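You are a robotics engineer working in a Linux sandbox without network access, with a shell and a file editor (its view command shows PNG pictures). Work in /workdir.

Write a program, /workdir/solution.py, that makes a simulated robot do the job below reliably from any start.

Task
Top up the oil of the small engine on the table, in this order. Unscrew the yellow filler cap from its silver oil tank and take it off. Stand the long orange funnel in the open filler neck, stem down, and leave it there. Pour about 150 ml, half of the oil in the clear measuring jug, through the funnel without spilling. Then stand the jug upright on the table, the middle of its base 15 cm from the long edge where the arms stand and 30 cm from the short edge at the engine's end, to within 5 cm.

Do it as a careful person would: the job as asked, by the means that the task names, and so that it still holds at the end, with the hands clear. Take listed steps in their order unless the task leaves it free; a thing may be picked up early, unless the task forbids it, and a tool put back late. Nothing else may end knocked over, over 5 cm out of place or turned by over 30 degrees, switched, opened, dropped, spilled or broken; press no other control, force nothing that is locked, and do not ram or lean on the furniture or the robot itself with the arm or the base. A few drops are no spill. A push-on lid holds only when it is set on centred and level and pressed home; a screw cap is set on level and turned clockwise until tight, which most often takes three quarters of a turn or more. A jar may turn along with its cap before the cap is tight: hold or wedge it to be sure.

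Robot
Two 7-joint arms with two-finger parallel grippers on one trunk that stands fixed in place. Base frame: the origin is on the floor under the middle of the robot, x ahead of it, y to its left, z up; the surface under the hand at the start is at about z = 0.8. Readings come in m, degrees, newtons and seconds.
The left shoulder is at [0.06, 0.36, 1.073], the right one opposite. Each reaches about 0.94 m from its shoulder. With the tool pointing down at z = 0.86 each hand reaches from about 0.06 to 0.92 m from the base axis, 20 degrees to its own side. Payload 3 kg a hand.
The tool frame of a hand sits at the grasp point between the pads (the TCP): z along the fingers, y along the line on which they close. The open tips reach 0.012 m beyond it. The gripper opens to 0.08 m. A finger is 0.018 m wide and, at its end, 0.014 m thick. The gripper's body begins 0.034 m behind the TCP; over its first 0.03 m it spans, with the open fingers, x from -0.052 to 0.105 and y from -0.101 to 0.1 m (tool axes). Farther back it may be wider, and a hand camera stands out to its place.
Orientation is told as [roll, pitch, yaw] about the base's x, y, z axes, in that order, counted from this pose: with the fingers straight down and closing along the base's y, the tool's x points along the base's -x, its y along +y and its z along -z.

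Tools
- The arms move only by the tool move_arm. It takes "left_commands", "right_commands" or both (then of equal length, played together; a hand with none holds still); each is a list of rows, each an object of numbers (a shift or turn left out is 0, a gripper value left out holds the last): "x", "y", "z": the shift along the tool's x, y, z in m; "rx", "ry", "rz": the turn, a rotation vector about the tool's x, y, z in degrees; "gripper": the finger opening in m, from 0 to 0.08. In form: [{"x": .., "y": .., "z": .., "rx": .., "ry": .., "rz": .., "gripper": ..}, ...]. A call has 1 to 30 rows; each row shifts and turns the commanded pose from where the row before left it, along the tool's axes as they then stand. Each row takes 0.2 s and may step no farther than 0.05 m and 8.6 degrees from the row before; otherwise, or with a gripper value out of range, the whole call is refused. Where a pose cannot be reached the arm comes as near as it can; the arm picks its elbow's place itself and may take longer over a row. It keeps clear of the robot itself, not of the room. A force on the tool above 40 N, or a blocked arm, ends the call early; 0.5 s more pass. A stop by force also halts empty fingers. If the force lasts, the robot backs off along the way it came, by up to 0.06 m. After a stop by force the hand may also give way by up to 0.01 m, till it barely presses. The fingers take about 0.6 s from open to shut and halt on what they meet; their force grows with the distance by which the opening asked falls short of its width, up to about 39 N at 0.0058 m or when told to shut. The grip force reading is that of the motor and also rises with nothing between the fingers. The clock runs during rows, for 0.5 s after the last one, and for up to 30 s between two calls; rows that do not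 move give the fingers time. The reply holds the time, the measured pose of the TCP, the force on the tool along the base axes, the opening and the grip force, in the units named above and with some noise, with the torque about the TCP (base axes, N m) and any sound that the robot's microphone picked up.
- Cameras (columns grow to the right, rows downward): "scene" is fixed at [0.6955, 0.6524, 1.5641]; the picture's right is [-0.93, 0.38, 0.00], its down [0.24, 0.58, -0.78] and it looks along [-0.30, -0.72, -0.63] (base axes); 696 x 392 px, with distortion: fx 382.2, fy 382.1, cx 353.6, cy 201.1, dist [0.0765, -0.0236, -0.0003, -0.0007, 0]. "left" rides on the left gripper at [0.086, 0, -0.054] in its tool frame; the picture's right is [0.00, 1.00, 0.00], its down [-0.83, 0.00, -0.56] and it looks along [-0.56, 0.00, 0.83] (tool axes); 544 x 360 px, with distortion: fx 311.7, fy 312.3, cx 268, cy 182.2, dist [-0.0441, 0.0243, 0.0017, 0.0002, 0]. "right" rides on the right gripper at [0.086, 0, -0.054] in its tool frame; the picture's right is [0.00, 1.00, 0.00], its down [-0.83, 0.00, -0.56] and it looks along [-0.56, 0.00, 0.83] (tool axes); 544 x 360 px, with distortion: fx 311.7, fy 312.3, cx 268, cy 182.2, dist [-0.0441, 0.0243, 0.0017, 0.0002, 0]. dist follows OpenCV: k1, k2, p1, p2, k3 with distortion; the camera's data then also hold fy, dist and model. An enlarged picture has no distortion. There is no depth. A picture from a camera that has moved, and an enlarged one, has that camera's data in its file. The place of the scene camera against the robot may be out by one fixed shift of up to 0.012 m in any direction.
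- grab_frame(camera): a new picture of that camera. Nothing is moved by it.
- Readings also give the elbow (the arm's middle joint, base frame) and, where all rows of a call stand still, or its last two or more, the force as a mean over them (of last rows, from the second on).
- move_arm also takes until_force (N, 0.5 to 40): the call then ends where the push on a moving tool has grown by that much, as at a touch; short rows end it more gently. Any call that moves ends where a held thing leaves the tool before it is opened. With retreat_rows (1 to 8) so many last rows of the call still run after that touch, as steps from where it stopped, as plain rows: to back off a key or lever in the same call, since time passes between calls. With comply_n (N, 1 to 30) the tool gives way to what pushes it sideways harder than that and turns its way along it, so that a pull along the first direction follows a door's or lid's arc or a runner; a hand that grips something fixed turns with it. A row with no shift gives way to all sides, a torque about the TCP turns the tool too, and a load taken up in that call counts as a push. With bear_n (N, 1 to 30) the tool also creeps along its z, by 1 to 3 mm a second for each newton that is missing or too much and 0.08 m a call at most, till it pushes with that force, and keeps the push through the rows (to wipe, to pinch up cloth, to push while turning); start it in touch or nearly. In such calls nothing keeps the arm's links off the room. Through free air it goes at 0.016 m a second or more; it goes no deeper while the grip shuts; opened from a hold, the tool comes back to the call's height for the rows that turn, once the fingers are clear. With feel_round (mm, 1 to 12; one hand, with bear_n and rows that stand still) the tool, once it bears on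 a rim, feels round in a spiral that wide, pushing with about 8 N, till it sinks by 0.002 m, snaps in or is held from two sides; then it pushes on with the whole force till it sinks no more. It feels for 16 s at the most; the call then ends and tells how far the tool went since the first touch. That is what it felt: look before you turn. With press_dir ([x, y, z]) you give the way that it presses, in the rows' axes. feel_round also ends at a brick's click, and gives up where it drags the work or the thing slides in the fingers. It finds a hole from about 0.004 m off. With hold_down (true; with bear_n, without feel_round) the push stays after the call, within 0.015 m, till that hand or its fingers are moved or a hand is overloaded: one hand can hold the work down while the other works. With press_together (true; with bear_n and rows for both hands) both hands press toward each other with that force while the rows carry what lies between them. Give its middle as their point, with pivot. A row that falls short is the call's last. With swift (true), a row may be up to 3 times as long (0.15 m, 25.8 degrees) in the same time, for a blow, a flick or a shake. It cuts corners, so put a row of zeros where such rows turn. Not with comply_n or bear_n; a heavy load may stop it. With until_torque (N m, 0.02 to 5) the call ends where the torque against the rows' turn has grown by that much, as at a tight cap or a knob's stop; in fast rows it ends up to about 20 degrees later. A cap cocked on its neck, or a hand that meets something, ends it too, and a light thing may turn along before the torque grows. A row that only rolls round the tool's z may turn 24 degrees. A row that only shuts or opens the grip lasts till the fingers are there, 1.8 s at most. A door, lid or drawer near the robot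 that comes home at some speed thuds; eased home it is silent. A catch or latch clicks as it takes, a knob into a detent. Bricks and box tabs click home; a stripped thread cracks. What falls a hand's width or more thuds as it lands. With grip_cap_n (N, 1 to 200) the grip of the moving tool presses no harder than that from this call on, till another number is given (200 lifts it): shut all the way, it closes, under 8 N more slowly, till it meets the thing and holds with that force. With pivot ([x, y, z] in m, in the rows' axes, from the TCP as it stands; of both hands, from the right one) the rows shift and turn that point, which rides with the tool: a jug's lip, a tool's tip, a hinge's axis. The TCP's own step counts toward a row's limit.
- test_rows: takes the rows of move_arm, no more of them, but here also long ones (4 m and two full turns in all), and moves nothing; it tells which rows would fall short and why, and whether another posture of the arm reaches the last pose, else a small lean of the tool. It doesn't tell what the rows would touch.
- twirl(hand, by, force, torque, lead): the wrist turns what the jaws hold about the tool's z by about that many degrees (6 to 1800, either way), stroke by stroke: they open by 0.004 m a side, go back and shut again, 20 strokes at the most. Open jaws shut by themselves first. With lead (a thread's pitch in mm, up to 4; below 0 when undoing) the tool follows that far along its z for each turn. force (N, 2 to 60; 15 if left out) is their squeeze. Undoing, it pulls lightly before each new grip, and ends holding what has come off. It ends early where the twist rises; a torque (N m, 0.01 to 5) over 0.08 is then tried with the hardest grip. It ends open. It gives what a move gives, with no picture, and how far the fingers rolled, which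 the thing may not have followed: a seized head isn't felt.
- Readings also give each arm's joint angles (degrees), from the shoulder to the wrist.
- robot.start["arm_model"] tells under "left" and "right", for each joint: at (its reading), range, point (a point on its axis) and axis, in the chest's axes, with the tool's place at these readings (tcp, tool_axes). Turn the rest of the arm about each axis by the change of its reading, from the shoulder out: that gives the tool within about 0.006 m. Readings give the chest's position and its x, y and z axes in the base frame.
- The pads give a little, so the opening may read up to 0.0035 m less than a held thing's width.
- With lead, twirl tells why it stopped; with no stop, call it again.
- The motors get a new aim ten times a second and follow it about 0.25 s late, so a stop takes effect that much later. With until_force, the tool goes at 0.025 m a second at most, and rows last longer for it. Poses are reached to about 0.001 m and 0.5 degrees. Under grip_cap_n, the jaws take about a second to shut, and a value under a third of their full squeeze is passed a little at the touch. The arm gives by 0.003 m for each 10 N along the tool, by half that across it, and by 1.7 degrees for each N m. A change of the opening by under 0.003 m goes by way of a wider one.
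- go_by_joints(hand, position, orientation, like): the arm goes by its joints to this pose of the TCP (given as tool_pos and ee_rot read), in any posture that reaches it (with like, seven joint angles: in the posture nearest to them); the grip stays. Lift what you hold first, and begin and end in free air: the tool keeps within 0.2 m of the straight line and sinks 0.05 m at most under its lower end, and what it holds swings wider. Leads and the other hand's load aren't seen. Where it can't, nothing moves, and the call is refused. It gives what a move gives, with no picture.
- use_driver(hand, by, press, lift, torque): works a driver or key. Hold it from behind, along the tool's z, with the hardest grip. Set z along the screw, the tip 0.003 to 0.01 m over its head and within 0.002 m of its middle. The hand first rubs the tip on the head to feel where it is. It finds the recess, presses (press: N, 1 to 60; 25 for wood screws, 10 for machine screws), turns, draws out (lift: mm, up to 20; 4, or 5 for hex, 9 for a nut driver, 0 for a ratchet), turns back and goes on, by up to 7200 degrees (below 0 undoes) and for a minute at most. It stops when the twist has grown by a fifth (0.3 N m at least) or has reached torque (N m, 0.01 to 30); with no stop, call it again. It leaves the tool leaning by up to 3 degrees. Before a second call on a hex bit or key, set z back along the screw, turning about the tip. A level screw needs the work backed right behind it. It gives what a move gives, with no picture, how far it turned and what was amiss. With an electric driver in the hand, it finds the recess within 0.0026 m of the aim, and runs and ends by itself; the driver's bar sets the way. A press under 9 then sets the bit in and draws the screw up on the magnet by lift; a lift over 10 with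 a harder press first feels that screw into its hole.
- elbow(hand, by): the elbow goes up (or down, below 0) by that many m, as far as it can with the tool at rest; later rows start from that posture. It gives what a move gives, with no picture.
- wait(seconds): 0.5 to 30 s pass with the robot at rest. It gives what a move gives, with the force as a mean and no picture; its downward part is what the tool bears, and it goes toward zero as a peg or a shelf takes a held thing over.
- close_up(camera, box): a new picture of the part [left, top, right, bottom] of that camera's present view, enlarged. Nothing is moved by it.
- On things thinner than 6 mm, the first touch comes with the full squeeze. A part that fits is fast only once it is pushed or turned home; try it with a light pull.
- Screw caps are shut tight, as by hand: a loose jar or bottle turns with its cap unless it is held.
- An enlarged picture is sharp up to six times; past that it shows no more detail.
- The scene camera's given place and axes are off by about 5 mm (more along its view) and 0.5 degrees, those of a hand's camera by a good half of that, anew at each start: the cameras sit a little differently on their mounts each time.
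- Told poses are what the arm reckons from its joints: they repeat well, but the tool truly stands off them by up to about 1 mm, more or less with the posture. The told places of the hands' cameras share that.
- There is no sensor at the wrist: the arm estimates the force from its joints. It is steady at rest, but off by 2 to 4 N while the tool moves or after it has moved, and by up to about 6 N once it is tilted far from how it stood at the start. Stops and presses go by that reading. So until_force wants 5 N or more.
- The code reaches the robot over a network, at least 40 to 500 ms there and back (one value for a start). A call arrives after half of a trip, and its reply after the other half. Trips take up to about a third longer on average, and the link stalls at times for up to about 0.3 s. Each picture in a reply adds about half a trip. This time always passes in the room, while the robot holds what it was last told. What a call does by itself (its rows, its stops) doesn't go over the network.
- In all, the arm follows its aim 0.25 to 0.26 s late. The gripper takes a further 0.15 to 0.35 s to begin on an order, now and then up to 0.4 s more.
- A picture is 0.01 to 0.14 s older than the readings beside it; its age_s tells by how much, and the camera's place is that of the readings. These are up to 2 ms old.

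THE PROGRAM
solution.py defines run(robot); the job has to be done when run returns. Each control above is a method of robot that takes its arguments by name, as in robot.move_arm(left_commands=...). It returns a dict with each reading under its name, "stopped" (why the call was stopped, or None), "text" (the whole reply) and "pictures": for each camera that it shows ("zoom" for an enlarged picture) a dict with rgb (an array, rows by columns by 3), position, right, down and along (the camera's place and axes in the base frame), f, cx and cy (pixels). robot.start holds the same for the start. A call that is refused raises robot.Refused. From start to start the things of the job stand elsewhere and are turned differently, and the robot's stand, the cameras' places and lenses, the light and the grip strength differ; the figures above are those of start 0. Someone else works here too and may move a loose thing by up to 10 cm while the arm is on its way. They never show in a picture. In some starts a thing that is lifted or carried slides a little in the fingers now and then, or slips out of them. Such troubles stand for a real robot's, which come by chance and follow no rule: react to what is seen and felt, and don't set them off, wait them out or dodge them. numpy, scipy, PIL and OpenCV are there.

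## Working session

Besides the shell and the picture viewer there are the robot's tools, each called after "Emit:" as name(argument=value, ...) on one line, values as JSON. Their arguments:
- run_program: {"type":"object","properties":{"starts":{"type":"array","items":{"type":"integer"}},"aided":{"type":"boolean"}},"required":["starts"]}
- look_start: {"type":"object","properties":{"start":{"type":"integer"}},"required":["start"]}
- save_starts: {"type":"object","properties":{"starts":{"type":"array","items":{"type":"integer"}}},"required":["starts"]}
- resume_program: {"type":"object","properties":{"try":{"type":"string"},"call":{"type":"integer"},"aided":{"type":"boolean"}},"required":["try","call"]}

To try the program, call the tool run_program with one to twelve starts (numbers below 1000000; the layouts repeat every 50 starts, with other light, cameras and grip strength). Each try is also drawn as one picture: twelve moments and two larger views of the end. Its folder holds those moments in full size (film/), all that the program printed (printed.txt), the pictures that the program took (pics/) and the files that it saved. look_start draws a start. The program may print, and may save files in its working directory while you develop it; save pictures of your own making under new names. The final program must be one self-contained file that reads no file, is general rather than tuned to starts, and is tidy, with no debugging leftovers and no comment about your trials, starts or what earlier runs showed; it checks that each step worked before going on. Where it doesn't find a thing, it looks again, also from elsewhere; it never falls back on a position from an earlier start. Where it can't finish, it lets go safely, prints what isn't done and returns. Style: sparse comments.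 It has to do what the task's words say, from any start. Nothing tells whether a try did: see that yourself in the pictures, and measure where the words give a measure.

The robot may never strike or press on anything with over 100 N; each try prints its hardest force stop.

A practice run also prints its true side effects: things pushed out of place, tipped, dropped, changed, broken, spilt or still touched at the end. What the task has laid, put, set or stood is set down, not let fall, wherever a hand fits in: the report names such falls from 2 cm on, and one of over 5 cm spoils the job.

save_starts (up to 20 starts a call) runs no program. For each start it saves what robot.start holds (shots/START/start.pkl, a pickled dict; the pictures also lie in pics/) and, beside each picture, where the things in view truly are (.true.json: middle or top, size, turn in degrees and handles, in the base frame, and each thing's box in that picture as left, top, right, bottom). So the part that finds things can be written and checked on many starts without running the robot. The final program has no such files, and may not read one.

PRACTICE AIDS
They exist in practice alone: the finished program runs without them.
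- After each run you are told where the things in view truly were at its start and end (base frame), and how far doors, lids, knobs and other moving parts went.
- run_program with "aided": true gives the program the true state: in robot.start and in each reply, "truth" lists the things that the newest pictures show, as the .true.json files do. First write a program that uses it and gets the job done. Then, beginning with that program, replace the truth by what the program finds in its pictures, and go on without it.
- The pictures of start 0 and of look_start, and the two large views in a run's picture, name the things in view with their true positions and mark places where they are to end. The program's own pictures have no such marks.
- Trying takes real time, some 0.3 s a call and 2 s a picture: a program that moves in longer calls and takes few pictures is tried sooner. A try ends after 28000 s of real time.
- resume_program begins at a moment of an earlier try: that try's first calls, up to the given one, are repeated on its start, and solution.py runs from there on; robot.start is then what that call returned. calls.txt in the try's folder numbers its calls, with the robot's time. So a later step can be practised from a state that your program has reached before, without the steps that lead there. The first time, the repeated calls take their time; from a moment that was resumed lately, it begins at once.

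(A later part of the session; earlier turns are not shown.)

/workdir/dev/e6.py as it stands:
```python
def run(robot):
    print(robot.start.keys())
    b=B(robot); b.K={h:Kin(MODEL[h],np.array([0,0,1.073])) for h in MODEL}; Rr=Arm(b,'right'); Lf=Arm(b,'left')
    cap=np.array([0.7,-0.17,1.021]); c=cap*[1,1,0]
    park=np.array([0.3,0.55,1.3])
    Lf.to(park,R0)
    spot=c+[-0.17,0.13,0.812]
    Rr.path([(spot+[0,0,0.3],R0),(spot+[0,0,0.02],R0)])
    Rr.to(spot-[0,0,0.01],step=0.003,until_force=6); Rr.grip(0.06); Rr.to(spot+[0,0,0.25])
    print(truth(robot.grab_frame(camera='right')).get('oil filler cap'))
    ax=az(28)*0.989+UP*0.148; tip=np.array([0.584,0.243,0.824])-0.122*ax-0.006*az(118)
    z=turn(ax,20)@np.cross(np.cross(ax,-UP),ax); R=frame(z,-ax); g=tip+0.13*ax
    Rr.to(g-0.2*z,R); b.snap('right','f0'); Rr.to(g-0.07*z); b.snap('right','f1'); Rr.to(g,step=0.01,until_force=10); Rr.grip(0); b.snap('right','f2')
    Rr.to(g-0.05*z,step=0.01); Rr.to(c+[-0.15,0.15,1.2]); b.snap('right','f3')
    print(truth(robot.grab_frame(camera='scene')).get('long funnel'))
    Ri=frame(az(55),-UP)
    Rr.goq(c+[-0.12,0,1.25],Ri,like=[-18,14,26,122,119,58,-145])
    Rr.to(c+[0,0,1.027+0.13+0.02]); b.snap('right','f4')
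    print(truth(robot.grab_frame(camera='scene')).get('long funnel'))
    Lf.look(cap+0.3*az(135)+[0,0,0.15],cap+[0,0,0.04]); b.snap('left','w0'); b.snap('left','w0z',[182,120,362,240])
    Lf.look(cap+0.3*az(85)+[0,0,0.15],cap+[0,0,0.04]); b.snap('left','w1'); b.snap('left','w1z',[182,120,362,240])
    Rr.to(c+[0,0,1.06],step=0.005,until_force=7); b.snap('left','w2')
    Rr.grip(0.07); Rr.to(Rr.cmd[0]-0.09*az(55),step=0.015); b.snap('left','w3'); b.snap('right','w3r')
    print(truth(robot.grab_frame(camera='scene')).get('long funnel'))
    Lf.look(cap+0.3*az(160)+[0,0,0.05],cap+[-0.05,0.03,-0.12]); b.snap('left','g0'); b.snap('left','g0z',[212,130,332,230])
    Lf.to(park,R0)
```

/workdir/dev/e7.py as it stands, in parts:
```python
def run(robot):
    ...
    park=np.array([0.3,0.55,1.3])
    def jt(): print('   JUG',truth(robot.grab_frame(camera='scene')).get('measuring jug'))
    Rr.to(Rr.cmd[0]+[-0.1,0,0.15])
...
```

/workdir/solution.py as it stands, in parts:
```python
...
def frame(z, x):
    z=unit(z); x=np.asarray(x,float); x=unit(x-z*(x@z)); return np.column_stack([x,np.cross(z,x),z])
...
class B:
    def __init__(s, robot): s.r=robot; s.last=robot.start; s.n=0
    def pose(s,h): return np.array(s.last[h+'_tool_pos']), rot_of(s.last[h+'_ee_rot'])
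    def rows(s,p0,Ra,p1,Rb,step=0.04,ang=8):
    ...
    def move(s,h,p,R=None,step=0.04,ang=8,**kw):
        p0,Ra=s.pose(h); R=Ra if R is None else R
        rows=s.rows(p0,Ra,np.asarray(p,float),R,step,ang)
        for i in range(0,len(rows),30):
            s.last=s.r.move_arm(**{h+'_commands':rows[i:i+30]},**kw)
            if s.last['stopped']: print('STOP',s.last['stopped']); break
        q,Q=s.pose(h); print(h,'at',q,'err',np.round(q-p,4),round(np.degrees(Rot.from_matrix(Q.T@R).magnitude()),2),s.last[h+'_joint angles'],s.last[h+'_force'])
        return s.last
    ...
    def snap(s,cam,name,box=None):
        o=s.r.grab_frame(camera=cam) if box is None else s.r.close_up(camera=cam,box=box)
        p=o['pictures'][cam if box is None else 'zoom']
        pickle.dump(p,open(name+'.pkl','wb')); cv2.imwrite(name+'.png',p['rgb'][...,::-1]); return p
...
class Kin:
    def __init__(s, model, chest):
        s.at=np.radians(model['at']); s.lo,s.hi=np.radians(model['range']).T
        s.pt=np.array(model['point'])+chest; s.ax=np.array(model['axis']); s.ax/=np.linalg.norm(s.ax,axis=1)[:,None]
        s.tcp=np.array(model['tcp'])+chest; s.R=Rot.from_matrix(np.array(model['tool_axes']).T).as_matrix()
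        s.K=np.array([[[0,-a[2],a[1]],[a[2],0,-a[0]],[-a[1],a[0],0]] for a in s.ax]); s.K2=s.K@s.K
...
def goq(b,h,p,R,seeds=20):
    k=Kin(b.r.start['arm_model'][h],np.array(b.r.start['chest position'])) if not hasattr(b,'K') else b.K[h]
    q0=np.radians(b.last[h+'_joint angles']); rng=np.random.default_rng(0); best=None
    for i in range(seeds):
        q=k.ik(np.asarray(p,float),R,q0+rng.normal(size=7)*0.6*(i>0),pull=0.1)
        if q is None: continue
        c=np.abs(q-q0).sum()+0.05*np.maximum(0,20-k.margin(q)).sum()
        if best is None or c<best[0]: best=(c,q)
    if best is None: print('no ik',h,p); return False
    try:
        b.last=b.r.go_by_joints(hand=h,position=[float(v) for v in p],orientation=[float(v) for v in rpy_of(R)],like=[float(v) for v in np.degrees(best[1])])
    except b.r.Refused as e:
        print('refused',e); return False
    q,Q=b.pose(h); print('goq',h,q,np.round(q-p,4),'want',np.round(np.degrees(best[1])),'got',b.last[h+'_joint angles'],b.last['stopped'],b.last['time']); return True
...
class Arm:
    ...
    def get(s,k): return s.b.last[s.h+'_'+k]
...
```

View /workdir/view/a.png

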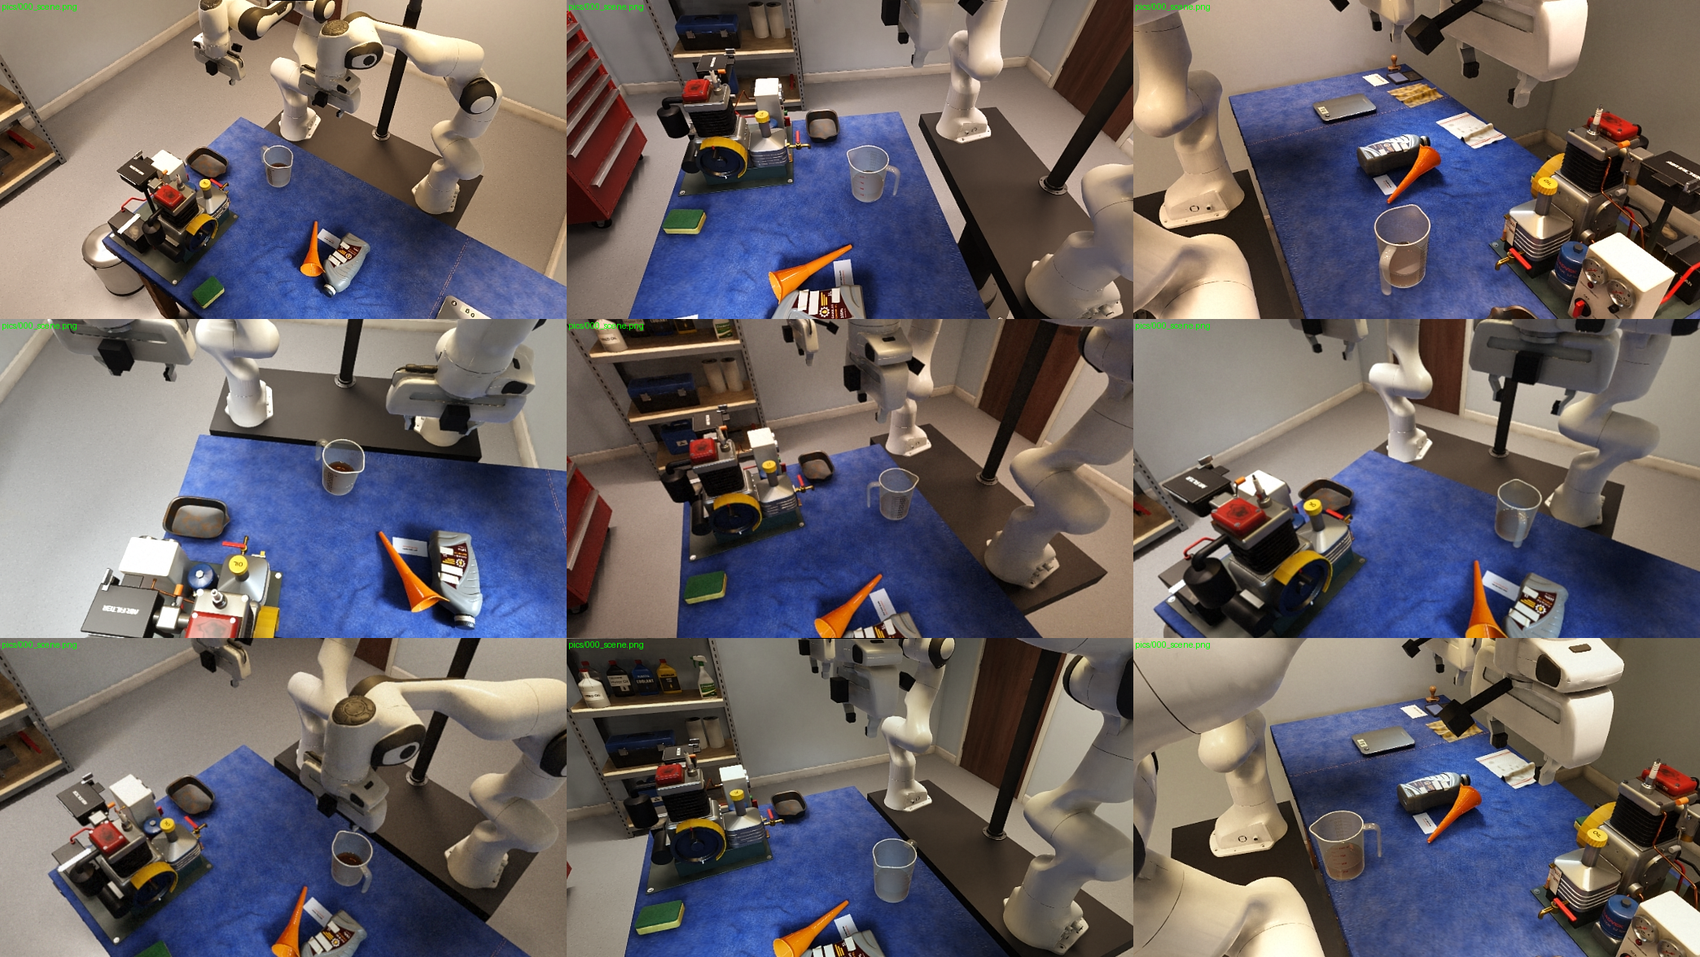

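```bash
mkdir -p /workdir/src; cd /workdir/src; cat > a_geom.py <<'E'
"""Top up a small engine's oil: cap off, funnel in, pour 150 ml, stand the jug on its place."""
import math
import warnings

import cv2
import numpy as np
from scipy.ndimage import map_coordinates
from scipy.optimize import brentq, least_squares
from scipy.spatial.transform import Rotation

X, Y, UP = np.eye(3)
TABLE = 0.8
TOOL_DOWN = np.diag([-1.0, 1.0, -1.0])


class Failed(Exception):
    """A step that cannot be finished."""


# ---------------------------------------------------------------- geometry

def unit(v):
    v = np.asarray(v, float)
    return v / np.linalg.norm(v, axis=-1, keepdims=True)


def az(deg):
    a = np.radians(deg)
    return np.stack([np.cos(a), np.sin(a), np.zeros_like(a)], -1)


def azimuth(v):
    return math.degrees(math.atan2(v[1], v[0]))


def wrap(deg):
    return (deg + 180) % 360 - 180


def at_height(p, z):
    return np.array([p[0], p[1], z])


def apart(a, b):
    return math.hypot(a[0] - b[0], a[1] - b[1])


def pose(p=(0, 0, 0), R=np.eye(3)):
    T = np.eye(4)
    T[:3, :3], T[:3, 3] = R, p
    return T


def turn(axis, deg):
    return Rotation.from_rotvec(unit(axis) * math.radians(deg)).as_matrix()


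def axes(z, x):
    z = unit(z)
    x = unit(x - z * (x @ z))
    return np.column_stack([x, np.cross(z, x), z])


def moved(T, by):
    return pose(T[:3, 3] + by, T[:3, :3])


def backed(T, distance):
    return moved(T, -distance * T[:3, 2])


def apply(T, points):
    return np.asarray(points) @ T[:3, :3].T + T[:3, 3]


def inv(T):
    return np.linalg.inv(T)


def gap(A, B):
    """Distance (m) and angle (degrees) between two poses."""
    angle = Rotation.from_matrix(A[:3, :3].T @ B[:3, :3]).magnitude()
    return np.linalg.norm(A[:3, 3] - B[:3, 3]), math.degrees(angle)


def between(way, step, angle):
    """The poses along a way, its first left out, no farther apart than step and angle."""
    out = []
    for A, B in zip(way, way[1:]):
        distance, degrees = gap(A, B)
        n = max(1, math.ceil(max(distance / step, degrees / angle) - 1e-6))
        spin = Rotation.from_matrix(A[:3, :3].T @ B[:3, :3]).as_rotvec()
        for f in np.arange(1, n + 1) / n:
            out.append(pose(A[:3, 3] + f * (B[:3, 3] - A[:3, 3]),
                            A[:3, :3] @ Rotation.from_rotvec(f * spin).as_matrix()))
    return out


E
cat > b_arm.py <<'E'
# ---------------------------------------------------------------- arms

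# Balls (x, y, z, radius) round the hand, in the tool frame.
HAND_BALLS = np.array([
    [0, 0.04, -0.01, 0.02], [0, -0.04, -0.01, 0.02], [0, 0.068, -0.065, 0.042],
    [0, -0.068, -0.065, 0.042], [0, 0, -0.08, 0.055], [0.09, 0, -0.065, 0.032],
    [0, 0, -0.14, 0.06], [0, 0, -0.22, 0.065]])
LINK_BALLS = 7


class Chain:
    """Kinematics of one arm, for many postures (radians) at once."""

    def __init__(self, model, chest):
        self.at = np.radians(model['at'])
        self.low, self.high = np.radians(model['range']).T + np.radians([[3], [-3]])
        self.low[3] = math.radians(31)  # keeps the elbow short of full stretch
        self.points = apply(chest, model['point'])
        self.axes = unit(model['axis']) @ chest[:3, :3].T
        self.tool = chest @ pose(model['tcp'], Rotation.from_matrix(np.array(model['tool_axes']).T).as_matrix())
        self.cross = np.array([np.cross(np.eye(3), a) for a in self.axes])

    def forward(self, q):
        d = (q - self.at)[..., None, None]
        spins = np.eye(3) + np.sin(d) * self.cross + (1 - np.cos(d)) * (self.cross @ self.cross)
        R, t = np.tile(np.eye(3), (len(q), 1, 1)), np.zeros((len(q), 3))
        points, directions = np.empty((2, len(q), 7, 3))
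        for i in range(7):
            points[:, i], directions[:, i] = R @ self.points[i] + t, R @ self.axes[i]
            R = R @ spins[:, i]
            t = points[:, i] - R @ self.points[i]
        return R @ self.tool[:3, 3] + t, R @ self.tool[:3, :3], points, directions

    def solve(self, T, q, steps):
        middle, half = (self.low + self.high) / 2, (self.high - self.low) / 2
        for i in range(steps + 1):
            q = np.clip(q, self.low, self.high)
            p, R, points, directions = self.forward(q)
            spin = Rotation.from_matrix(T[:3, :3] @ R.transpose(0, 2, 1)).as_rotvec()
            error = np.hstack([T[:3, 3] - p, 0.3 * spin])
            size = np.linalg.norm(error, axis=1)
            if i == steps:
                return q, size < 1.5e-3
            Jt = np.concatenate([np.cross(directions, p[:, None] - points), 0.3 * directions], 2)
            J = Jt.transpose(0, 2, 1)
            back = Jt @ np.linalg.inv(J @ Jt + (2e-5 + 0.02 * size ** 2)[:, None, None] * np.eye(6))
            pull = -0.08 * (i < 0.6 * steps - 1) * ((q - middle) / half)[..., None] ** 7
            dq = (back @ (error[..., None] - J @ pull) + pull)[..., 0]
            q = q + dq / np.maximum(1, 2 * np.abs(dq).max(1, keepdims=True))

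    def balls(self, q, load=()):
        p, R, points, _ = self.forward(q)
        shoulder, elbow, wrist = points[:, 1], points[:, 3], points[:, 5]
        links = [shoulder + f * (elbow - shoulder) for f in (0.33, 0.66, 1)]
        links += [elbow + f * (wrist - elbow) for f in (0.25, 0.5, 0.75, 1)]
        hand = np.vstack([HAND_BALLS, *load])
        centres = np.concatenate([np.stack(links, 1), hand[:, :3] @ R.transpose(0, 2, 1) + p[:, None]], 1)
        return centres, np.r_[np.full(LINK_BALLS, 0.072), hand[:, 3]]


class Room:
    """What the arms keep clear of: named rounded boxes."""

    def __init__(self):
        self.boxes = {}
        self.put('table', pose(), [-2, -2, 0], [2, 2, TABLE])
        self.put('post', pose(), [-0.06, 0, 0], [0, 0, 2], 0.035)
        self.put('clutter', pose(), [0.3, -2, 0], [2, 2, TABLE + 0.08])

    def put(self, name, frame, low, high, radius=0.0):
        low, high = np.array(low, float), np.array(high, float)
        self.boxes[name] = inv(frame @ pose((low + high) / 2)), (high - low) / 2, radius

    def drop(self, name):
        self.boxes.pop(name, None)

    def distance(self, points, without=()):
        out = np.full(points.shape[:-1], 1.0)
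        for name, (to_box, half, radius) in self.boxes.items():
            if name not in without:
                d = np.abs(apply(to_box, points)) - half
                out = np.minimum(out, np.linalg.norm(np.maximum(d, 0), axis=-1) + np.minimum(d.max(-1), 0) - radius)
        return out


class Arm:
    def __init__(self, robot, state, room, name):
        self.robot, self.state, self.room, self.name = robot, state, room, name
        self.side = 1 if name == 'left' else -1
        self.chain = Chain(state['arm_model'][name], pose(state['chest position'], np.array(state['chest axes']).T))
        self.shoulder = self.chain.points[1]
        self.aim = self.pose()
        self.mount = inv(self.aim) @ View(state['pictures'][name]).pose
        self.lens = View(state['pictures'][name])
        self.other = None
        self.load = []
        self.random = np.random.default_rng(0)

    def read(self, key):
        return np.array(self.state[f'{self.name}_{key}'])

    def pose(self):
        return pose(self.read('tool_pos'), Rotation.from_euler('xyz', self.read('ee_rot'), True).as_matrix() @ TOOL_DOWN)

    def joints(self):
        return np.radians(self.read('joint angles'))

    def call(self, control, **arguments):
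        reply = getattr(self.robot, control)(**arguments)
        self.state.update(reply)
        return not reply['stopped']

    # Straight moves. Rows are steps from the commanded pose, which self.aim follows.

    def rows(self, poses):
        out = []
        for A, B in zip([self.aim] + poses, poses):
            step = inv(A) @ B
            values = np.r_[step[:3, 3], Rotation.from_matrix(step[:3, :3]).as_rotvec(degrees=True)]
            out.append(dict(zip(('x', 'y', 'z', 'rx', 'ry', 'rz'), map(float, values))))
        return out

    def line(self, *way, step=0.035, angle=7.0, **options):
        """Goes through the poses; tells whether it got to the last."""
        poses = between([self.aim, *way], step, angle)
        size = math.ceil(len(poses) / math.ceil(len(poses) / 30))
        for i in range(0, len(poses), size):
            part = poses[i:i + size]
            done = self.call('move_arm', **{f'{self.name}_commands': self.rows(part)}, **options)
            now = self.pose()
            distance, degrees = gap(now, part[-1])
            if not done or distance > 0.008 or degrees > 4:
                fine = between([self.aim, *part], 0.0005, 0.5)
                nearest = min(fine, key=lambda T: np.abs(T - now)[:3].dot([0.1, 0.1, 0.1, 1]).sum())
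                self.aim = nearest if not done and gap(now, nearest)[0] < 0.005 else now
                return False
            self.aim = part[-1]
        return True

    def shift(self, by, **options):
        return self.line(moved(self.aim, np.asarray(by)), **options)

    def grip(self, opening):
        self.call('move_arm', **{f'{self.name}_commands': [{'gripper': opening}]})
        return float(self.read('opening'))

    # Free moves, by the joints.

    def clearance(self, q, links_only=False):
        centres, radii = self.chain.balls(q, self.load)
        theirs, their_radii = self.other.chain.balls(self.other.joints()[None], self.other.load)
        to_arm = (np.linalg.norm(centres[:, :, None] - theirs[0], axis=-1) - their_radii).min(-1) - radii
        to_room = self.room.distance(centres) - radii
        return np.minimum(to_arm.min(1) - 0.01, to_room[:, :LINK_BALLS if links_only else None].min(1))

    def postures(self, T, then=()):
        """Postures at T from which straight moves get through the poses of then: (cost, joints), best first."""
        chain, now = self.chain, self.joints()
        wrists = [apply(P, [0, 0, -0.207]) for P in (T, *then)]
        if np.linalg.norm(np.array(wrists) - self.shoulder, axis=1).max() > 0.81:
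            return []
        seeds = now + self.random.normal(size=(36, 7)) * np.linspace(0, 1.2, 36)[:, None]
        seeds[1::2, 6] = self.random.uniform(chain.low[6], chain.high[6], 18)
        first, good = chain.solve(T, seeds, 30)
        first = first[good]
        if not len(first):
            return []
        q, room = first, self.clearance(first, links_only=True)
        margin = np.minimum(q - chain.low, chain.high - q)
        for P in between([T, *then], 0.04, 10):
            after, good = chain.solve(P, q, 4)
            good &= np.abs(after - q).max(1) < 0.6
            if not good.any():
                return []
            first, q = first[good], after[good]
            room = np.minimum(room[good], self.clearance(q, links_only=True))
            margin = np.minimum(margin[good], np.minimum(q - chain.low, chain.high - q))
        elbow = chain.forward(first)[2][:, 3]
        cost = (0.15 * np.abs(first - now).sum(1) + 12 * np.maximum(0, 0.3 - margin).sum(1)
                + 60 * np.maximum(0, 0.05 - room) + 15 * np.maximum(0, self.shoulder[2] + 0.17 - elbow[:, 2]))
        return [(cost[i], first[i]) for i in np.argsort(cost) if room[i] > 0.005]

    def passable(self, a, b):
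        room = self.clearance(np.linspace(a, b, 3 + int(np.abs(b - a).max() / 0.08)))
        return room.min() > min(0.03, room[0], room[-1]) - 0.004

    def route(self, goal):
        now = self.joints()
        if self.passable(now, goal):
            return [goal]
        stops = (now + goal) / 2 + self.random.normal(size=(200, 7)) * self.random.uniform(0.1, 0.7, (200, 1))
        stops = np.clip(stops, self.chain.low, self.chain.high)
        stops = stops[self.clearance(stops) > 0.04]
        length = np.linalg.norm(stops - now, axis=1) + np.linalg.norm(stops - goal, axis=1)
        for stop in stops[np.argsort(length)[:60]]:
            if self.passable(now, stop) and self.passable(stop, goal):
                return [stop, goal]
        return None

    def swing(self, goal, T=None):
        """One joint move, halved until the tool stays near its straight line."""
        now = self.joints()
        p, R, _, _ = self.chain.forward(np.linspace(now, goal, 13))
        stray = np.linalg.norm(p - np.linspace(p[0], p[-1], 13), axis=1).max()
        if stray > 0.16 or p[:, 2].min() < min(p[0, 2], p[-1, 2]) - 0.035:
            return self.swing((now + goal) / 2) and self.swing(goal, T)
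        T = pose(p[-1], R[-1]) if T is None else T
        with warnings.catch_warnings():
            warnings.simplefilter('ignore')
            angles = Rotation.from_matrix(T[:3, :3] @ TOOL_DOWN).as_euler('xyz', degrees=True)
        try:
            done = self.call('go_by_joints', hand=self.name, position=T[:3, 3].tolist(),
                             orientation=angles.tolist(), like=np.degrees(goal).tolist())
        except self.robot.Refused:
            return False
        done = done and gap(self.pose(), T)[0] < 0.008
        self.aim = T if done else self.pose()
        return done

    def go(self, T, then=()):
        for _, q in self.postures(T, then)[:4]:
            stops = self.route(q)
            if stops and all(self.swing(s, T if s is q else None) for s in stops):
                return True
        return False

    def park(self):
        T = pose([0.3, 0.55 * self.side, 1.3], TOOL_DOWN)
        return gap(self.aim, T)[0] < 0.01 or self.go(T)

    # The hand's camera.

    def eye_pose(self, eye, target, down):
        along = unit(target - eye)
        return pose(eye, axes(along, np.cross(down, along))) @ inv(self.mount)

    def look_from(self, eyes, target, downs=(X + UP,)):
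        """Points the camera at the target from the first place that serves."""
        for eye in eyes:
            for down in downs:
                T = self.eye_pose(np.asarray(eye, float), target, down)
                if (self.room.distance(apply(T, HAND_BALLS[:, :3])) - HAND_BALLS[:, 3]).min() > 0.02 and self.go(T):
                    return True
        return False

    def view(self):
        return View(self.robot.grab_frame(camera=self.name)['pictures'][self.name])

    def zoom(self, target, span):
        """An enlarged picture, about span metres high at the target."""
        local = apply(inv(self.pose() @ self.mount), target)
        u, v = self.lens.project(apply(self.lens.pose, local))
        h, w = self.lens.rgb.shape[:2]
        high = float(np.clip(span * self.lens.f[1] / local[2], h / 6, h - 2)) / 2
        wide = high * w / h
        u, v = np.clip(u, wide, w - wide), np.clip(v, high, h - high)
        box = [int(u - wide), int(v - high), int(u + wide), int(v + high)]
        return View(self.robot.close_up(camera=self.name, box=box)['pictures']['zoom'])


E
cat > c_view.py <<'E'
# ---------------------------------------------------------------- pictures

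class View:
    def __init__(self, picture):
        self.rgb = np.asarray(picture['rgb'])
        self.eye = np.array(picture['position'], float)
        self.pose = pose(self.eye, np.column_stack([picture['right'], picture['down'], picture['along']]))
        self.f = np.array([picture['f'], picture.get('fy') or picture['f']])
        self.centre = np.array([picture['cx'], picture['cy']])
        self.dist = np.zeros(5) if picture.get('dist') is None else np.array(picture['dist'], float)

    def project(self, points):
        local = (np.asarray(points) - self.eye) @ self.pose[:3, :3]
        depth = np.maximum(local[..., 2], 1e-4)
        x, y = np.clip(local[..., 0] / depth, -1.6, 1.6), np.clip(local[..., 1] / depth, -1.6, 1.6)
        k1, k2, p1, p2, k3 = self.dist
        r = x * x + y * y
        gain = 1 + r * (k1 + r * (k2 + r * k3))
        bent = [x * gain + 2 * p1 * x * y + p2 * (r + 2 * x * x), y * gain + p1 * (r + 2 * y * y) + 2 * p2 * x * y]
        return np.stack(bent, -1) * self.f + self.centre

    def rays(self, pixels):
        flat = (np.asarray(pixels, float).reshape(-1, 1, 2) - self.centre) / self.f
        flat = cv2.undistortPoints(flat, np.eye(3), self.dist)[:, 0]
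        return unit(np.c_[flat, np.ones(len(flat))] @ self.pose[:3, :3].T)

    def on_level(self, pixels, z):
        rays = self.rays(pixels)
        return self.eye + rays * ((z - self.eye[2]) / np.minimum(rays[:, 2], -1e-3))[:, None]

    def shows(self, points, margin=2):
        pixels = self.project(points)
        return ((pixels >= margin) & (pixels <= np.array(self.rgb.shape[1::-1]) - 1 - margin)).all(-1)

    def sample(self, image, points):
        pixels = self.project(points)
        return map_coordinates(image, [pixels[..., 1], pixels[..., 0]], order=1, mode='nearest')

    def rectify(self, image, grid):
        pixels = self.project(grid).astype(np.float32)
        return cv2.remap(image, pixels[..., 0], pixels[..., 1], cv2.INTER_LINEAR)


E
cat > ../dev/t1.py <<'E'
import pickle
def truth(o): return {t['name']:t for t in (o['truth']['things'] if isinstance(o['truth'],dict) else o['truth'])}
def run(robot):
    state=dict(robot.start); room=Room(); Lf=Arm(robot,state,room,'left'); Rr=Arm(robot,state,room,'right'); Lf.other=Rr; Rr.other=Lf
    T=truth(robot.start); out={}
    def snap(a,n):
        o=robot.grab_frame(camera=a.name); out[n]=o['pictures'][a.name]; T.update(truth(o)); print(n,state['time'],a.read('joint angles'))
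    room.put('unknown',pose(),[0.55,-2,0],[2,2,1.2])
    print(Lf.look_from([[0.38,0.27,1.42]],np.array([0.38,0.27,0.8])), Rr.look_from([[0.38,-0.25,1.42]],np.array([0.38,-0.25,0.8])))
    snap(Lf,'C'); snap(Rr,'A')
    print(Lf.look_from([[0.52,0.27,1.42]],np.array([0.66,0.2,0.8])), Rr.look_from([[0.52,-0.2,1.42]],np.array([0.72,-0.2,0.9])))
    snap(Lf,'D'); snap(Rr,'B')
    cap=np.array(T['oil filler cap']['centre']); E=pose(at_height(cap,0)); room.drop('unknown')
    room.put('engine',E,[0.07,-0.25,0],[0.3,0.12,1.19]); room.put('sump',E,[-0.1,-0.28,0],[0.07,0.08,1.0]); room.put('neck',E,[0,0,0],[0,0,1.01],0.02)
    j=T['measuring jug']; yaw=j['yaw']; ax=at_height(np.array(j['centre'])-0.0155*az(yaw),TABLE); room.put('jug',pose(ax),[0,0,0],[0,0,0.085],0.08)
    print('watch',Lf.look_from([cap+0.45*az(a)+0.1*UP for a in (140,130,120)],cap+[-0.02,0,0],downs=(UP,-UP))); snap(Lf,'W')
    z=Lf.zoom(cap+[-0.063,0.035,-0.125],0.1); out['G']=z.__dict__
    print('park',Lf.park())
    g=pose(cap+[0,0,0.003],turn(Y,-15)@TOOL_DOWN)
    print('cap',Rr.go(backed(g,0.1),[g])); snap(Rr,'cap')
    d=unit(at_height(ax-Rr.shoulder,0))
    print('jugtop',Rr.look_from([ax+0.4*UP-k*d for k in (0,0.08,0.16)],ax+0.12*UP,downs=(d+UP,))); snap(Rr,'jug')
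    e=az(yaw+30); R=turn(np.cross(UP,e),3.4)@axes(-UP,np.cross(UP,e)); g=pose(ax+0.056*e+0.119*UP,R)
    ok=Rr.go(backed(g,0.13),[g]); print('jugpre',ok)
    if ok: snap(Rr,'jugpre'); Rr.shift(0.1*UP)
    f=np.array(T['long funnel']['centre']); a=az(28)*0.989+UP*0.148; tip=f-0.122*a-0.006*az(118)
    z=turn(a,20)@np.cross(np.cross(a,-UP),a); g=pose(tip+0.13*a,axes(z,-a))
    d=unit(at_height(f-Rr.shoulder,0))
    print('funtop',Rr.look_from([f+0.33*UP-k*d for k in (0.05,0.12,0.2,0.3)],f,downs=(d+UP,))); snap(Rr,'fun')
    ok=Rr.go(backed(g,0.16),[g]); print('funpre',ok)
    if ok: snap(Rr,'funpre')
    out['truth']=T; pickle.dump(out,open('data.pkl','wb'))
E
cd /workdir; cat src/a_geom.py src/b_arm.py src/c_view.py dev/t1.py > solution.py
cat > dev/fake.py <<'E'
# kinematic stand-in for offline planning tests
import pickle,json,glob,time,copy
class Fake:
    class Refused(Exception): pass
    def __init__(s,n):
        s.start=pickle.load(open(f'/workdir/shots/{n}/start.pkl','rb')); T={}
        for f in glob.glob(f'/workdir/shots/{n}/pics/*.true.json'):
            for t in json.load(open(f))['things']: T[t['name']]=t
        if 'oil filler cap' not in T: T['oil filler cap']=dict(name='oil filler cap',centre=list(np.round(np.array(T['long funnel']['centre'])-[-0.116,0.413,-0.197],3)))
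        s.start['truth']=list(T.values()); s.st=dict(s.start); s.moves=0
        s.ch={h:Chain(s.start['arm_model'][h],pose(s.start['chest position'])) for h in ('left','right')}
    def set(s,h,q):
        p,R,_,_=s.ch[h].forward(q[None]); s.st[h+'_tool_pos']=p[0]; s.st[h+'_joint angles']=np.round(np.degrees(q),1)
        with warnings.catch_warnings():
            warnings.simplefilter('ignore'); s.st[h+'_ee_rot']=Rotation.from_matrix(R[0]@TOOL_DOWN).as_euler('xyz',degrees=True)
        s.st['stopped']=None; return dict(s.st)
    def go_by_joints(s,hand,position,orientation,like): s.moves+=1; s.st['time']+=1; return s.set(hand,np.radians(like))
    def move_arm(s,left_commands=None,right_commands=None,**k):
        h='left' if left_commands else 'right'; q=np.radians(s.st[h+'_joint angles'])[None]; p,R,_,_=s.ch[h].forward(q); T=pose(p[0],R[0])
        for r in left_commands or right_commands:
            T=T@pose([r.get(a,0) for a in 'xyz'],Rotation.from_rotvec([r.get('r'+a,0) for a in 'xyz'],degrees=True).as_matrix()); q,ok=s.ch[h].solve(T,q,6)
            if 'gripper' in r: s.st[h+'_opening']=r['gripper']
        return s.set(h,q[0])
    def grab_frame(s,camera): return dict(pictures={camera:s.start['pictures'][camera]},truth=[])
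    def close_up(s,camera,box): return dict(pictures={'zoom':s.start['pictures'][camera]},truth=[])
E
cat > /tmp/a.py <<'E'
exec(open('/workdir/solution.py').read()); exec(open('/workdir/dev/fake.py').read())
import os; os.chdir('/tmp')
for n in (0,3,12,1,13,18):
    t=time.time(); print('=====',n); r=Fake(n); run(r); print(time.time()-t)
E
python /tmp/a.py
```

```text
===== 0
True True
C 2.0 [ 23.2  -6.  -12.3  85.5   7.1 133.8  14.7]
A 2.0 [  4.8  -5.1   6.6  84.5   9.4 134.   15.7]
True True
D 4.0 [  6.6  24.9   2.6  40.2   7.5 135.4   7.2]
B 4.0 [ 11.5  24.5   6.6  39.5   1.5 128.7  18.7]
watch True
W 5.0 [ 26.5 -30.3  16.4 153.8  28.9  13.9 -23.3]
park True
cap True
cap 7.0 [ 12.5   7.2   6.  106.2  -6.8  52.5  21.8]
jugtop True
jug 8.0 [ 45.5  31.1  18.9  68.7  -6.9 115.8   5.2]
jugpre True
jugpre 9.0 [ 47.7  -0.4  18.6 122.4  -3.8  58.3   6.3]
funtop True
fun 10.0 [45.3 25.9  4.9 78.3 -2.2 78.9  1.2]
funpre True
funpre 11.0 [39.  38.2  4.2 81.5 19.7 49.   1. ]
0.16757917404174805
===== 3
True True
C 2.0 [ 18.   -6.1  -7.6  85.6   7.3 133.9  14.3]
A 2.0 [  6.6  -5.    4.9  84.4   9.4 133.9  15.8]
True True
D 4.0 [  7.   24.    1.7  41.5   7.8 134.9   6.9]
B 4.0 [ 12.6  25.    4.7  38.6   2.4 129.   18.3]
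watch True
W 5.0 [ 32.1 -14.5   2.9 140.8  25.5  12.1 -29.4]
park True
cap True
cap 7.0 [12.  25.5  4.9 80.2 -7.2 60.1 18.9]
jugtop True
jug 8.0 [ 27.2  35.9  17.1  60.7  -7.2 118.8   4.8]
jugpre True
jugpre 9.0 [ 25.1  -6.6  17.9 129.9  -0.6  54.1 -41.7]
funtop True
fun 10.0 [43.  48.   2.4 41.6 -1.8 93.3  0.5]
funpre False
0.15619587898254395
===== 12
True True
C 2.0 [ 9.600e+00 -5.700e+00  1.000e-01  8.550e+01  7.700e+00  1.339e+02
  1.340e+01]
A 2.0 [  5.9  -5.2   5.5  84.6   9.4 133.9  15.6]
True True
D 4.0 [  6.6  25.1   2.3  39.9   7.5 135.6   7.2]
B 4.0 [ 12.   24.3   5.5  39.9   2.1 128.6  18.3]
watch True
W 6.0 [-26.1 -62.   45.5 155.7  78.7  56.4 -65.7]
park True
cap True
cap 8.0 [ 20.9  14.2   6.5  96.5 -10.   56.3  31.6]
jugtop True
jug 9.0 [ 31.9  22.6  32.7  84.3  -8.1 110.7   7.3]
jugpre True
jugpre 11.0 [ -21.2   73.5  105.   114.   -65.3   96.9 -188.5]
funtop True
fun 12.0 [ -6.4  57.3  92.6  89.7 -61.4  85.6  31.4]
funpre False
0.16870951652526855
===== 1
True True
C 2.0 [ 36.9  -6.5 -24.6  85.6   6.4 133.6  16.4]
A 2.0 [ -3.   -5.3  13.8  84.5   9.9 134.   15. ]
True True
D 4.0 [  6.5  24.6   2.9  40.7   7.2 135.2   7.5]
B 4.0 [  7.6  24.7  13.9  39.8  -1.3 128.5  20. ]
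watch True
W 5.0 [  9.4 -13.2  41.8 136.7   2.7  11.    9.8]
park True
cap True
cap 7.0 [  3.5   2.1   0.5 113.   -1.4  50.    4.7]
jugtop True
jug 8.0 [ 2.190e+01 -5.800e+00  1.200e+00  1.177e+02  2.000e-01  1.022e+02
 -1.000e-01]
jugpre True
jugpre 9.0 [  80.2  -67.2  -58.2  149.6  -49.    83.  -145.7]
funtop True
fun 10.0 [ 73.9  34.2 -46.4  76.8  21.5  93.  -12.7]
funpre True
funpre 11.0 [ 72.   30.4 -45.6 103.6  51.7  55.8 -28.3]
0.18537497520446777
===== 13
True True
C 2.0 [  6.1  -6.1   3.2  85.6   7.6 134.1  12.7]
A 2.0 [  5.1  -5.1   6.3  84.6   9.5 133.8  15.7]
True True
D 4.0 [  6.   24.    3.2  41.7   7.  134.9   6.9]
B 4.0 [ 11.6  24.7   6.3  39.3   1.7 128.7  18.7]
watch True
W 5.0 [ 23.3 -30.8  19.7 153.7  33.9  14.7 -27.3]
park True
cap True
cap 7.0 [ 12.7   7.2   5.7 106.2  -6.8  52.5  21.8]
jugtop True
jug 8.0 [57.9 24.6 12.2 75.2 -4.2 99.   2.8]
jugpre True
jugpre 9.0 [68.6 29.4 -3.5 79.7  2.4 74.3 98.8]
funtop True
fun 10.0 [55.8 26.3 -8.9 77.9  4.  79.1 -2.1]
funpre True
funpre 11.0 [48.7 38.5 -8.7 80.9 29.6 51.2 -3.8]
0.16386198997497559
===== 18
True True
C 2.0 [ 15.7  -5.8  -5.3  85.4   7.3 134.1  14.1]
A 2.0 [  1.3  -5.2   9.7  84.5   9.7 133.9  15.5]
True True
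D 4.0 [  5.6  24.7   4.5  40.4   6.6 135.4   7.7]
B 4.0 [ 10.1  24.6   9.1  39.6   0.7 128.6  19.2]
watch True
W 5.0 [ 13.2  -5.4  33.6 130.8  -6.9  11.2  12.5]
park True
cap True
cap 7.0 [  6.8  10.8  -3.4 101.6  -0.3  52.6   3.7]
jugtop True
jug 8.0 [ 53.4  36.3  -0.2  58.7   0.2 119.3   0. ]
jugpre True
jugpre 9.0 [ 57.8  11.7   0.7 106.1  -2.8  64.6  47.7]
funtop True
fun 10.0 [37.9 36.7  0.7 61.5 -0.3 96.   0.2]
funpre True
funpre 11.0 [ 29.4  29.4   0.7  94.6  25.7  49.7 -15.2]
0.16364407539367676
```

Emit:
run_program(starts=[1,3,4,5,8,10,12,13,18,21,23,27], aided=true)

```text
start 1: the program ran to its end; ended at 32 s after 23 calls; force stops 0; side effects: none; picture: runs/011_start1/film.png
truly, at the start (base frame, m): engine oil sump middle [0.66, -0.32, 0.94], turned -90.0 degrees; long funnel middle [0.584, 0.093, 0.824], turned 118.0 degrees; oil filler neck top [0.7, -0.32, 0.947], turned -90.0 degrees; measuring jug middle [0.382, -0.237, 0.872], turned -100.0 degrees; table front strip top [0.305, 0.2, 0.8], turned -90.0 degrees; oil filler cap middle [0.7, -0.32, 1.021], turned -90.0 degrees; throttle lever middle [0.798, -0.397, 1.127], turned to -0.0 degrees (shut 0.0, open 40.0); air filter latch middle [0.787, -0.528, 1.131], turned to 0.0 degrees (shut 0.0, open 90.0); sooty spark plug middle [0.799, -0.32, 1.15], turned -90.0 degrees; air filter lid middle [0.831, -0.488, 1.118], turned to -0.0 degrees (shut 0.0, open 105.0); choke lever middle [0.798, -0.416, 1.047], turned to -0.0 degrees (shut 0.0, open 40.0); oil drain valve middle [0.608, -0.366, 0.894], turned to 0.0 degrees (shut 0.0, open 90.0); release button middle [0.652, -0.555, 0.928], slid to -0.0 (shut 0.0, open 0.004)
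truly, at the end (base frame, m): engine oil sump middle [0.66, -0.32, 0.94], turned -90.0 degrees; long funnel middle [0.584, 0.093, 0.824], turned 118.0 degrees; oil filler neck top [0.7, -0.32, 0.947], turned -90.0 degrees; measuring jug middle [0.382, -0.237, 0.872], turned -100.0 degrees; table front strip top [0.305, 0.2, 0.8], turned -90.0 degrees; kinked tape strip middle [0.612, 0.188, 0.867], turned -93.0 degrees; long tape strip middle [0.588, 0.198, 0.868], turned -93.0 degrees; short tape strip middle [0.537, 0.19, 0.868], turned -93.0 degrees; oil type note middle [0.511, 0.116, 0.8], its own corners [[0.489, 0.164, 0.8], [0.488, 0.068, 0.802], [0.533, 0.067, 0.8], [0.534, 0.163, 0.8]], 100% lying open; taped engine oil bottle middle [0.596, 0.217, 0.835], turned -93.0 degrees; oil bottle cap middle [0.707, 0.226, 0.835], turned -93.0 degrees; flywheel middle [0.832, -0.237, 0.933], turned to 0.0 degrees (shut 0.0, open 360.0); oil filler cap middle [0.7, -0.32, 1.021], turned -90.0 degrees; oil drain valve middle [0.608, -0.366, 0.894], turned to 0.0 degrees (shut 0.0, open 90.0); sponge middle [0.945, -0.12, 0.816]; striped cotton rag middle [0.925, 0.27, 0.803], its own corners [[0.84, 0.383, 0.802], [0.862, 0.152, 0.802], [1.008, 0.162, 0.802], [0.989, 0.395, 0.802]], 96% lying open
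truly, parts that move: throttle lever turns from 0 (shut) to 40 (open) degrees: -0 at the start, -0 to -0 on the way, -0 at the end; air filter latch turns from 0 (shut) to 90 (open) degrees: 0 at the start, 0 to 0 on the way, 0 at the end; air filter lid turns from 0 (shut) to 105 (open) degrees: -0 at the start, -0 to -0 on the way, -0 at the end; choke lever turns from 0 (shut) to 40 (open) degrees: -0 at the start, -0 to -0 on the way, -0 at the end; oil drain valve turns from 0 (shut) to 90 (open) degrees: 0 at the start, 0 to 0 on the way, 0 at the end; release button slides from 0 (shut) to 4 (open) mm: -0 at the start, -0 to -0 on the way, -0 at the end; flywheel turns from 0 (shut) to 360 (open) degrees: 0 at the start, 0 to 0 on the way, 0 at the end; battery master switch turns from 0 (shut) to 90 (open) degrees: 0 at the start, 0 to 0 on the way, 0 at the end
True True
C 3.4 [ 33.6  -6.5 -21.6  85.7   6.5 133.4  15.9]
A 3.4 [  3.8  -5.3   7.7  84.7   9.4 133.7  15.4]
True True
D 7.8 [  6.1  24.8   4.   40.4   6.3 135.3   7.5]
B 7.8 [  9.8  24.7   9.8  39.5   0.3 128.7  19.4]
watch True
W 11.8 [  9.8 -13.1  41.4 136.7   2.7  10.7   9.7]
park True
cap True
cap 17.9 [  4.4   2.2  -0.5 112.8  -1.1  50.1   4.7]
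jugtop True
jug 20.0 [ 2.240e+01 -6.000e+00  8.000e-01  1.179e+02  1.000e-01  1.020e+02
 -1.000e-01]
jugpre True
jugpre 24.4 [  78.8  -65.2  -57.6  149.7  -47.4   81.5 -147.1]
funtop True
fun 29.7 [ 72.9  33.5 -44.7  77.   20.4  92.6 -12. ]
funpre True
funpre 31.5 [ 67.7  28.4 -40.2 103.9  48.3  53.8 -26.6]

start 3: the program ran to its end; ended at 27 s after 21 calls; force stops 0; side effects: none; picture: runs/011_start3/film.png
truly, at the start (base frame, m): engine oil sump middle [0.76, -0.17, 0.94], turned -90.0 degrees; long funnel middle [0.684, 0.242, 0.824], turned 118.0 degrees; oil filler neck top [0.8, -0.17, 0.947], turned -90.0 degrees; measuring jug middle [0.485, -0.012, 0.872], turned 145.0 degrees; table front strip top [0.405, 0.35, 0.8], turned -90.0 degrees; air filter latch middle [0.887, -0.378, 1.131], turned to 0.0 degrees (shut 0.0, open 90.0); throttle lever middle [0.898, -0.247, 1.127], turned to -0.0 degrees (shut 0.0, open 40.0); sooty spark plug middle [0.899, -0.17, 1.15], turned -90.0 degrees; oil filler cap middle [0.8, -0.17, 1.021], turned -90.0 degrees; air filter lid middle [0.931, -0.338, 1.118], turned to -0.0 degrees (shut 0.0, open 105.0); choke lever middle [0.898, -0.266, 1.047], turned to -0.0 degrees (shut 0.0, open 40.0); release button middle [0.752, -0.405, 0.928], slid to -0.0 (shut 0.0, open 0.004); oil drain valve middle [0.708, -0.216, 0.894], turned to 0.0 degrees (shut 0.0, open 90.0)
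truly, at the end (base frame, m): engine oil sump middle [0.76, -0.17, 0.94], turned -90.0 degrees; long funnel middle [0.684, 0.242, 0.824], turned 118.0 degrees; oil filler neck top [0.8, -0.17, 0.947], turned -90.0 degrees; measuring jug middle [0.485, -0.012, 0.872], turned 145.0 degrees; table front strip top [0.405, 0.35, 0.8], turned -90.0 degrees; short tape strip middle [0.637, 0.34, 0.868], turned -93.0 degrees; long tape strip middle [0.688, 0.348, 0.868], turned -93.0 degrees; kinked tape strip middle [0.712, 0.338, 0.867], turned -93.0 degrees; oil type note middle [0.611, 0.266, 0.8], its own corners [[0.589, 0.314, 0.8], [0.588, 0.218, 0.802], [0.633, 0.217, 0.8], [0.634, 0.313, 0.8]], 100% lying open; taped engine oil bottle middle [0.696, 0.367, 0.835], turned -93.0 degrees; oil filler cap middle [0.8, -0.17, 1.021], turned -90.0 degrees; oil bottle cap middle [0.807, 0.376, 0.835], turned -93.0 degrees; oil drain valve middle [0.708, -0.216, 0.894], turned to 0.0 degrees (shut 0.0, open 90.0); flywheel middle [0.932, -0.087, 0.933], turned to 0.0 degrees (shut 0.0, open 360.0); sooty spark plug middle [0.899, -0.17, 1.15], turned -90.0 degrees
truly, parts that move: air filter latch turns from 0 (shut) to 90 (open) degrees: 0 at the start, 0 to 0 on the way, 0 at the end; throttle lever turns from 0 (shut) to 40 (open) degrees: -0 at the start, -0 to -0 on the way, -0 at the end; air filter lid turns from 0 (shut) to 105 (open) degrees: -0 at the start, -0 to -0 on the way, -0 at the end; choke lever turns from 0 (shut) to 40 (open) degrees: -0 at the start, -0 to -0 on the way, -0 at the end; release button slides from 0 (shut) to 4 (open) mm: -0 at the start, -0 to -0 on the way, -0 at the end; oil drain valve turns from 0 (shut) to 90 (open) degrees: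 0 at the start, 0 to 0 on the way, 0 at the end; flywheel turns from 0 (shut) to 360 (open) degrees: 0 at the start, 0 to 0 on the way, 0 at the end; battery master switch turns from 0 (shut) to 90 (open) degrees: 0 at the start, 0 to 0 on the way, 0 at the end
True True
C 3.2 [ 12.6  -6.2  -2.5  85.7   7.4 133.9  13.6]
A 3.2 [  8.1  -5.3   3.5  84.7   9.4 133.5  16. ]
True True
D 7.6 [  9.4  24.2  -2.4  41.    9.  135.3   6.1]
B 7.6 [ 12.1  25.    5.4  38.6   2.3 129.1  18.5]
watch True
W 11.6 [ 37.8 -14.6  -3.  141.1  21.   11.4 -25.9]
park True
cap True
cap 17.2 [13.3 25.3  3.  80.4 -6.3 59.9 18.6]
jugtop True
jug 19.6 [ 28.6  35.4  14.6  61.   -6.  118.4   4. ]
jugpre True
jugpre 22.5 [ 25.3  -6.6  17.7 130.   -0.5  54.2 -41.9]
funtop True
fun 26.8 [41.9 48.2  4.8 41.3 -3.5 93.5  0.9]
funpre False

start 4: the program ran to its end; ended at 32 s after 23 calls; force stops 0; side effects: none; picture: runs/011_start4/film.png
truly, at the start (base frame, m): engine oil sump middle [0.66, -0.17, 0.94], turned -90.0 degrees; long funnel middle [0.584, 0.243, 0.824], turned 118.0 degrees; oil filler neck top [0.7, -0.17, 0.947], turned -90.0 degrees; measuring jug middle [0.291, 0.218, 0.872], turned -145.0 degrees; throttle lever middle [0.798, -0.247, 1.127], turned to -0.0 degrees (shut 0.0, open 40.0); air filter latch middle [0.787, -0.378, 1.131], turned to 0.0 degrees (shut 0.0, open 90.0); sooty spark plug middle [0.799, -0.17, 1.15], turned -90.0 degrees; oil filler cap middle [0.7, -0.17, 1.021], turned -90.0 degrees; air filter lid middle [0.831, -0.338, 1.118], turned to -0.0 degrees (shut 0.0, open 105.0); choke lever middle [0.798, -0.266, 1.047], turned to -0.0 degrees (shut 0.0, open 40.0); release button middle [0.652, -0.405, 0.928], slid to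 -0.0 (shut 0.0, open 0.004); oil drain valve middle [0.608, -0.216, 0.894], turned to 0.0 degrees (shut 0.0, open 90.0); used oil filter middle [0.705, -0.275, 0.896], turned -90.0 degrees; battery master switch middle [0.649, -0.351, 0.865], turned to 0.0 degrees (shut 0.0, open 90.0); crank button middle [0.653, -0.41, 0.864], slid to -0.0 (shut 0.0, open 0.004)
truly, at the end (base frame, m): engine oil sump middle [0.66, -0.17, 0.94], turned -90.0 degrees; long funnel middle [0.584, 0.243, 0.824], turned 118.0 degrees; oil filler neck top [0.7, -0.17, 0.947], turned -90.0 degrees; measuring jug middle [0.291, 0.218, 0.872], turned -145.0 degrees; kinked tape strip middle [0.612, 0.338, 0.867], turned -93.0 degrees; long tape strip middle [0.588, 0.348, 0.868], turned -93.0 degrees; short tape strip middle [0.537, 0.34, 0.868], turned -93.0 degrees; oil type note middle [0.511, 0.266, 0.8], its own corners [[0.489, 0.314, 0.8], [0.488, 0.218, 0.802], [0.533, 0.217, 0.8], [0.534, 0.313, 0.8]], 100% lying open; taped engine oil bottle middle [0.596, 0.367, 0.835], turned -93.0 degrees; oil bottle cap middle [0.707, 0.376, 0.835], turned -93.0 degrees; flywheel middle [0.832, -0.087, 0.933], turned to 0.0 degrees (shut 0.0, open 360.0); oil filler cap middle [0.7, -0.17, 1.021], turned -90.0 degrees; oil drain valve middle [0.608, -0.216, 0.894], turned to 0.0 degrees (shut 0.0, open 90.0); sponge middle [0.945, 0.03, 0.816]; striped cotton rag middle [0.925, 0.42, 0.803], its own corners [[0.841, 0.533, 0.802], [0.862, 0.302, 0.802], [1.008, 0.312, 0.802], [0.989, 0.545, 0.802]], 96% lying open; sooty spark plug middle [0.799, -0.17, 1.15], turned -90.0 degrees
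truly, parts that move: throttle lever turns from 0 (shut) to 40 (open) degrees: -0 at the start, -0 to -0 on the way, -0 at the end; air filter latch turns from 0 (shut) to 90 (open) degrees: 0 at the start, 0 to 0 on the way, 0 at the end; air filter lid turns from 0 (shut) to 105 (open) degrees: -0 at the start, -0 to -0 on the way, -0 at the end; choke lever turns from 0 (shut) to 40 (open) degrees: -0 at the start, -0 to -0 on the way, -0 at the end; release button slides from 0 (shut) to 4 (open) mm: -0 at the start, -0 to -0 on the way, -0 at the end; oil drain valve turns from 0 (shut) to 90 (open) degrees: 0 at the start, 0 to 0 on the way, 0 at the end; battery master switch turns from 0 (shut) to 90 (open) degrees: 0 at the start, 0 to 0 on the way, 0 at the end; crank button slides from 0 (shut) to 4 (open) mm: -0 at the start, -0 to -0 on the way, -0 at the end
True True
C 3.6 [  6.6  -6.    2.8  85.4   7.8 134.2  13. ]
A 3.6 [  6.6  -5.1   4.8  84.6   9.5 133.6  15.6]
True True
D 8.2 [  6.   24.2   3.3  41.3   7.3 135.1   7.2]
B 8.2 [ 11.4  25.2   6.9  38.5   1.3 129.1  18.6]
watch True
W 12.6 [ 23.4 -30.8  19.8 153.7  33.7  14.3 -26.7]
park True
cap True
cap 18.8 [ 12.5   7.1   6.  106.4  -6.8  52.3  21.6]
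jugtop True
jug 21.8 [ 57.   26.2  14.1  72.9  -5.  100.    2.9]
jugpre True
jugpre 25.7 [ 51.4   3.8  16.6 118.2  -1.7  54.9 -86.1]
funtop True
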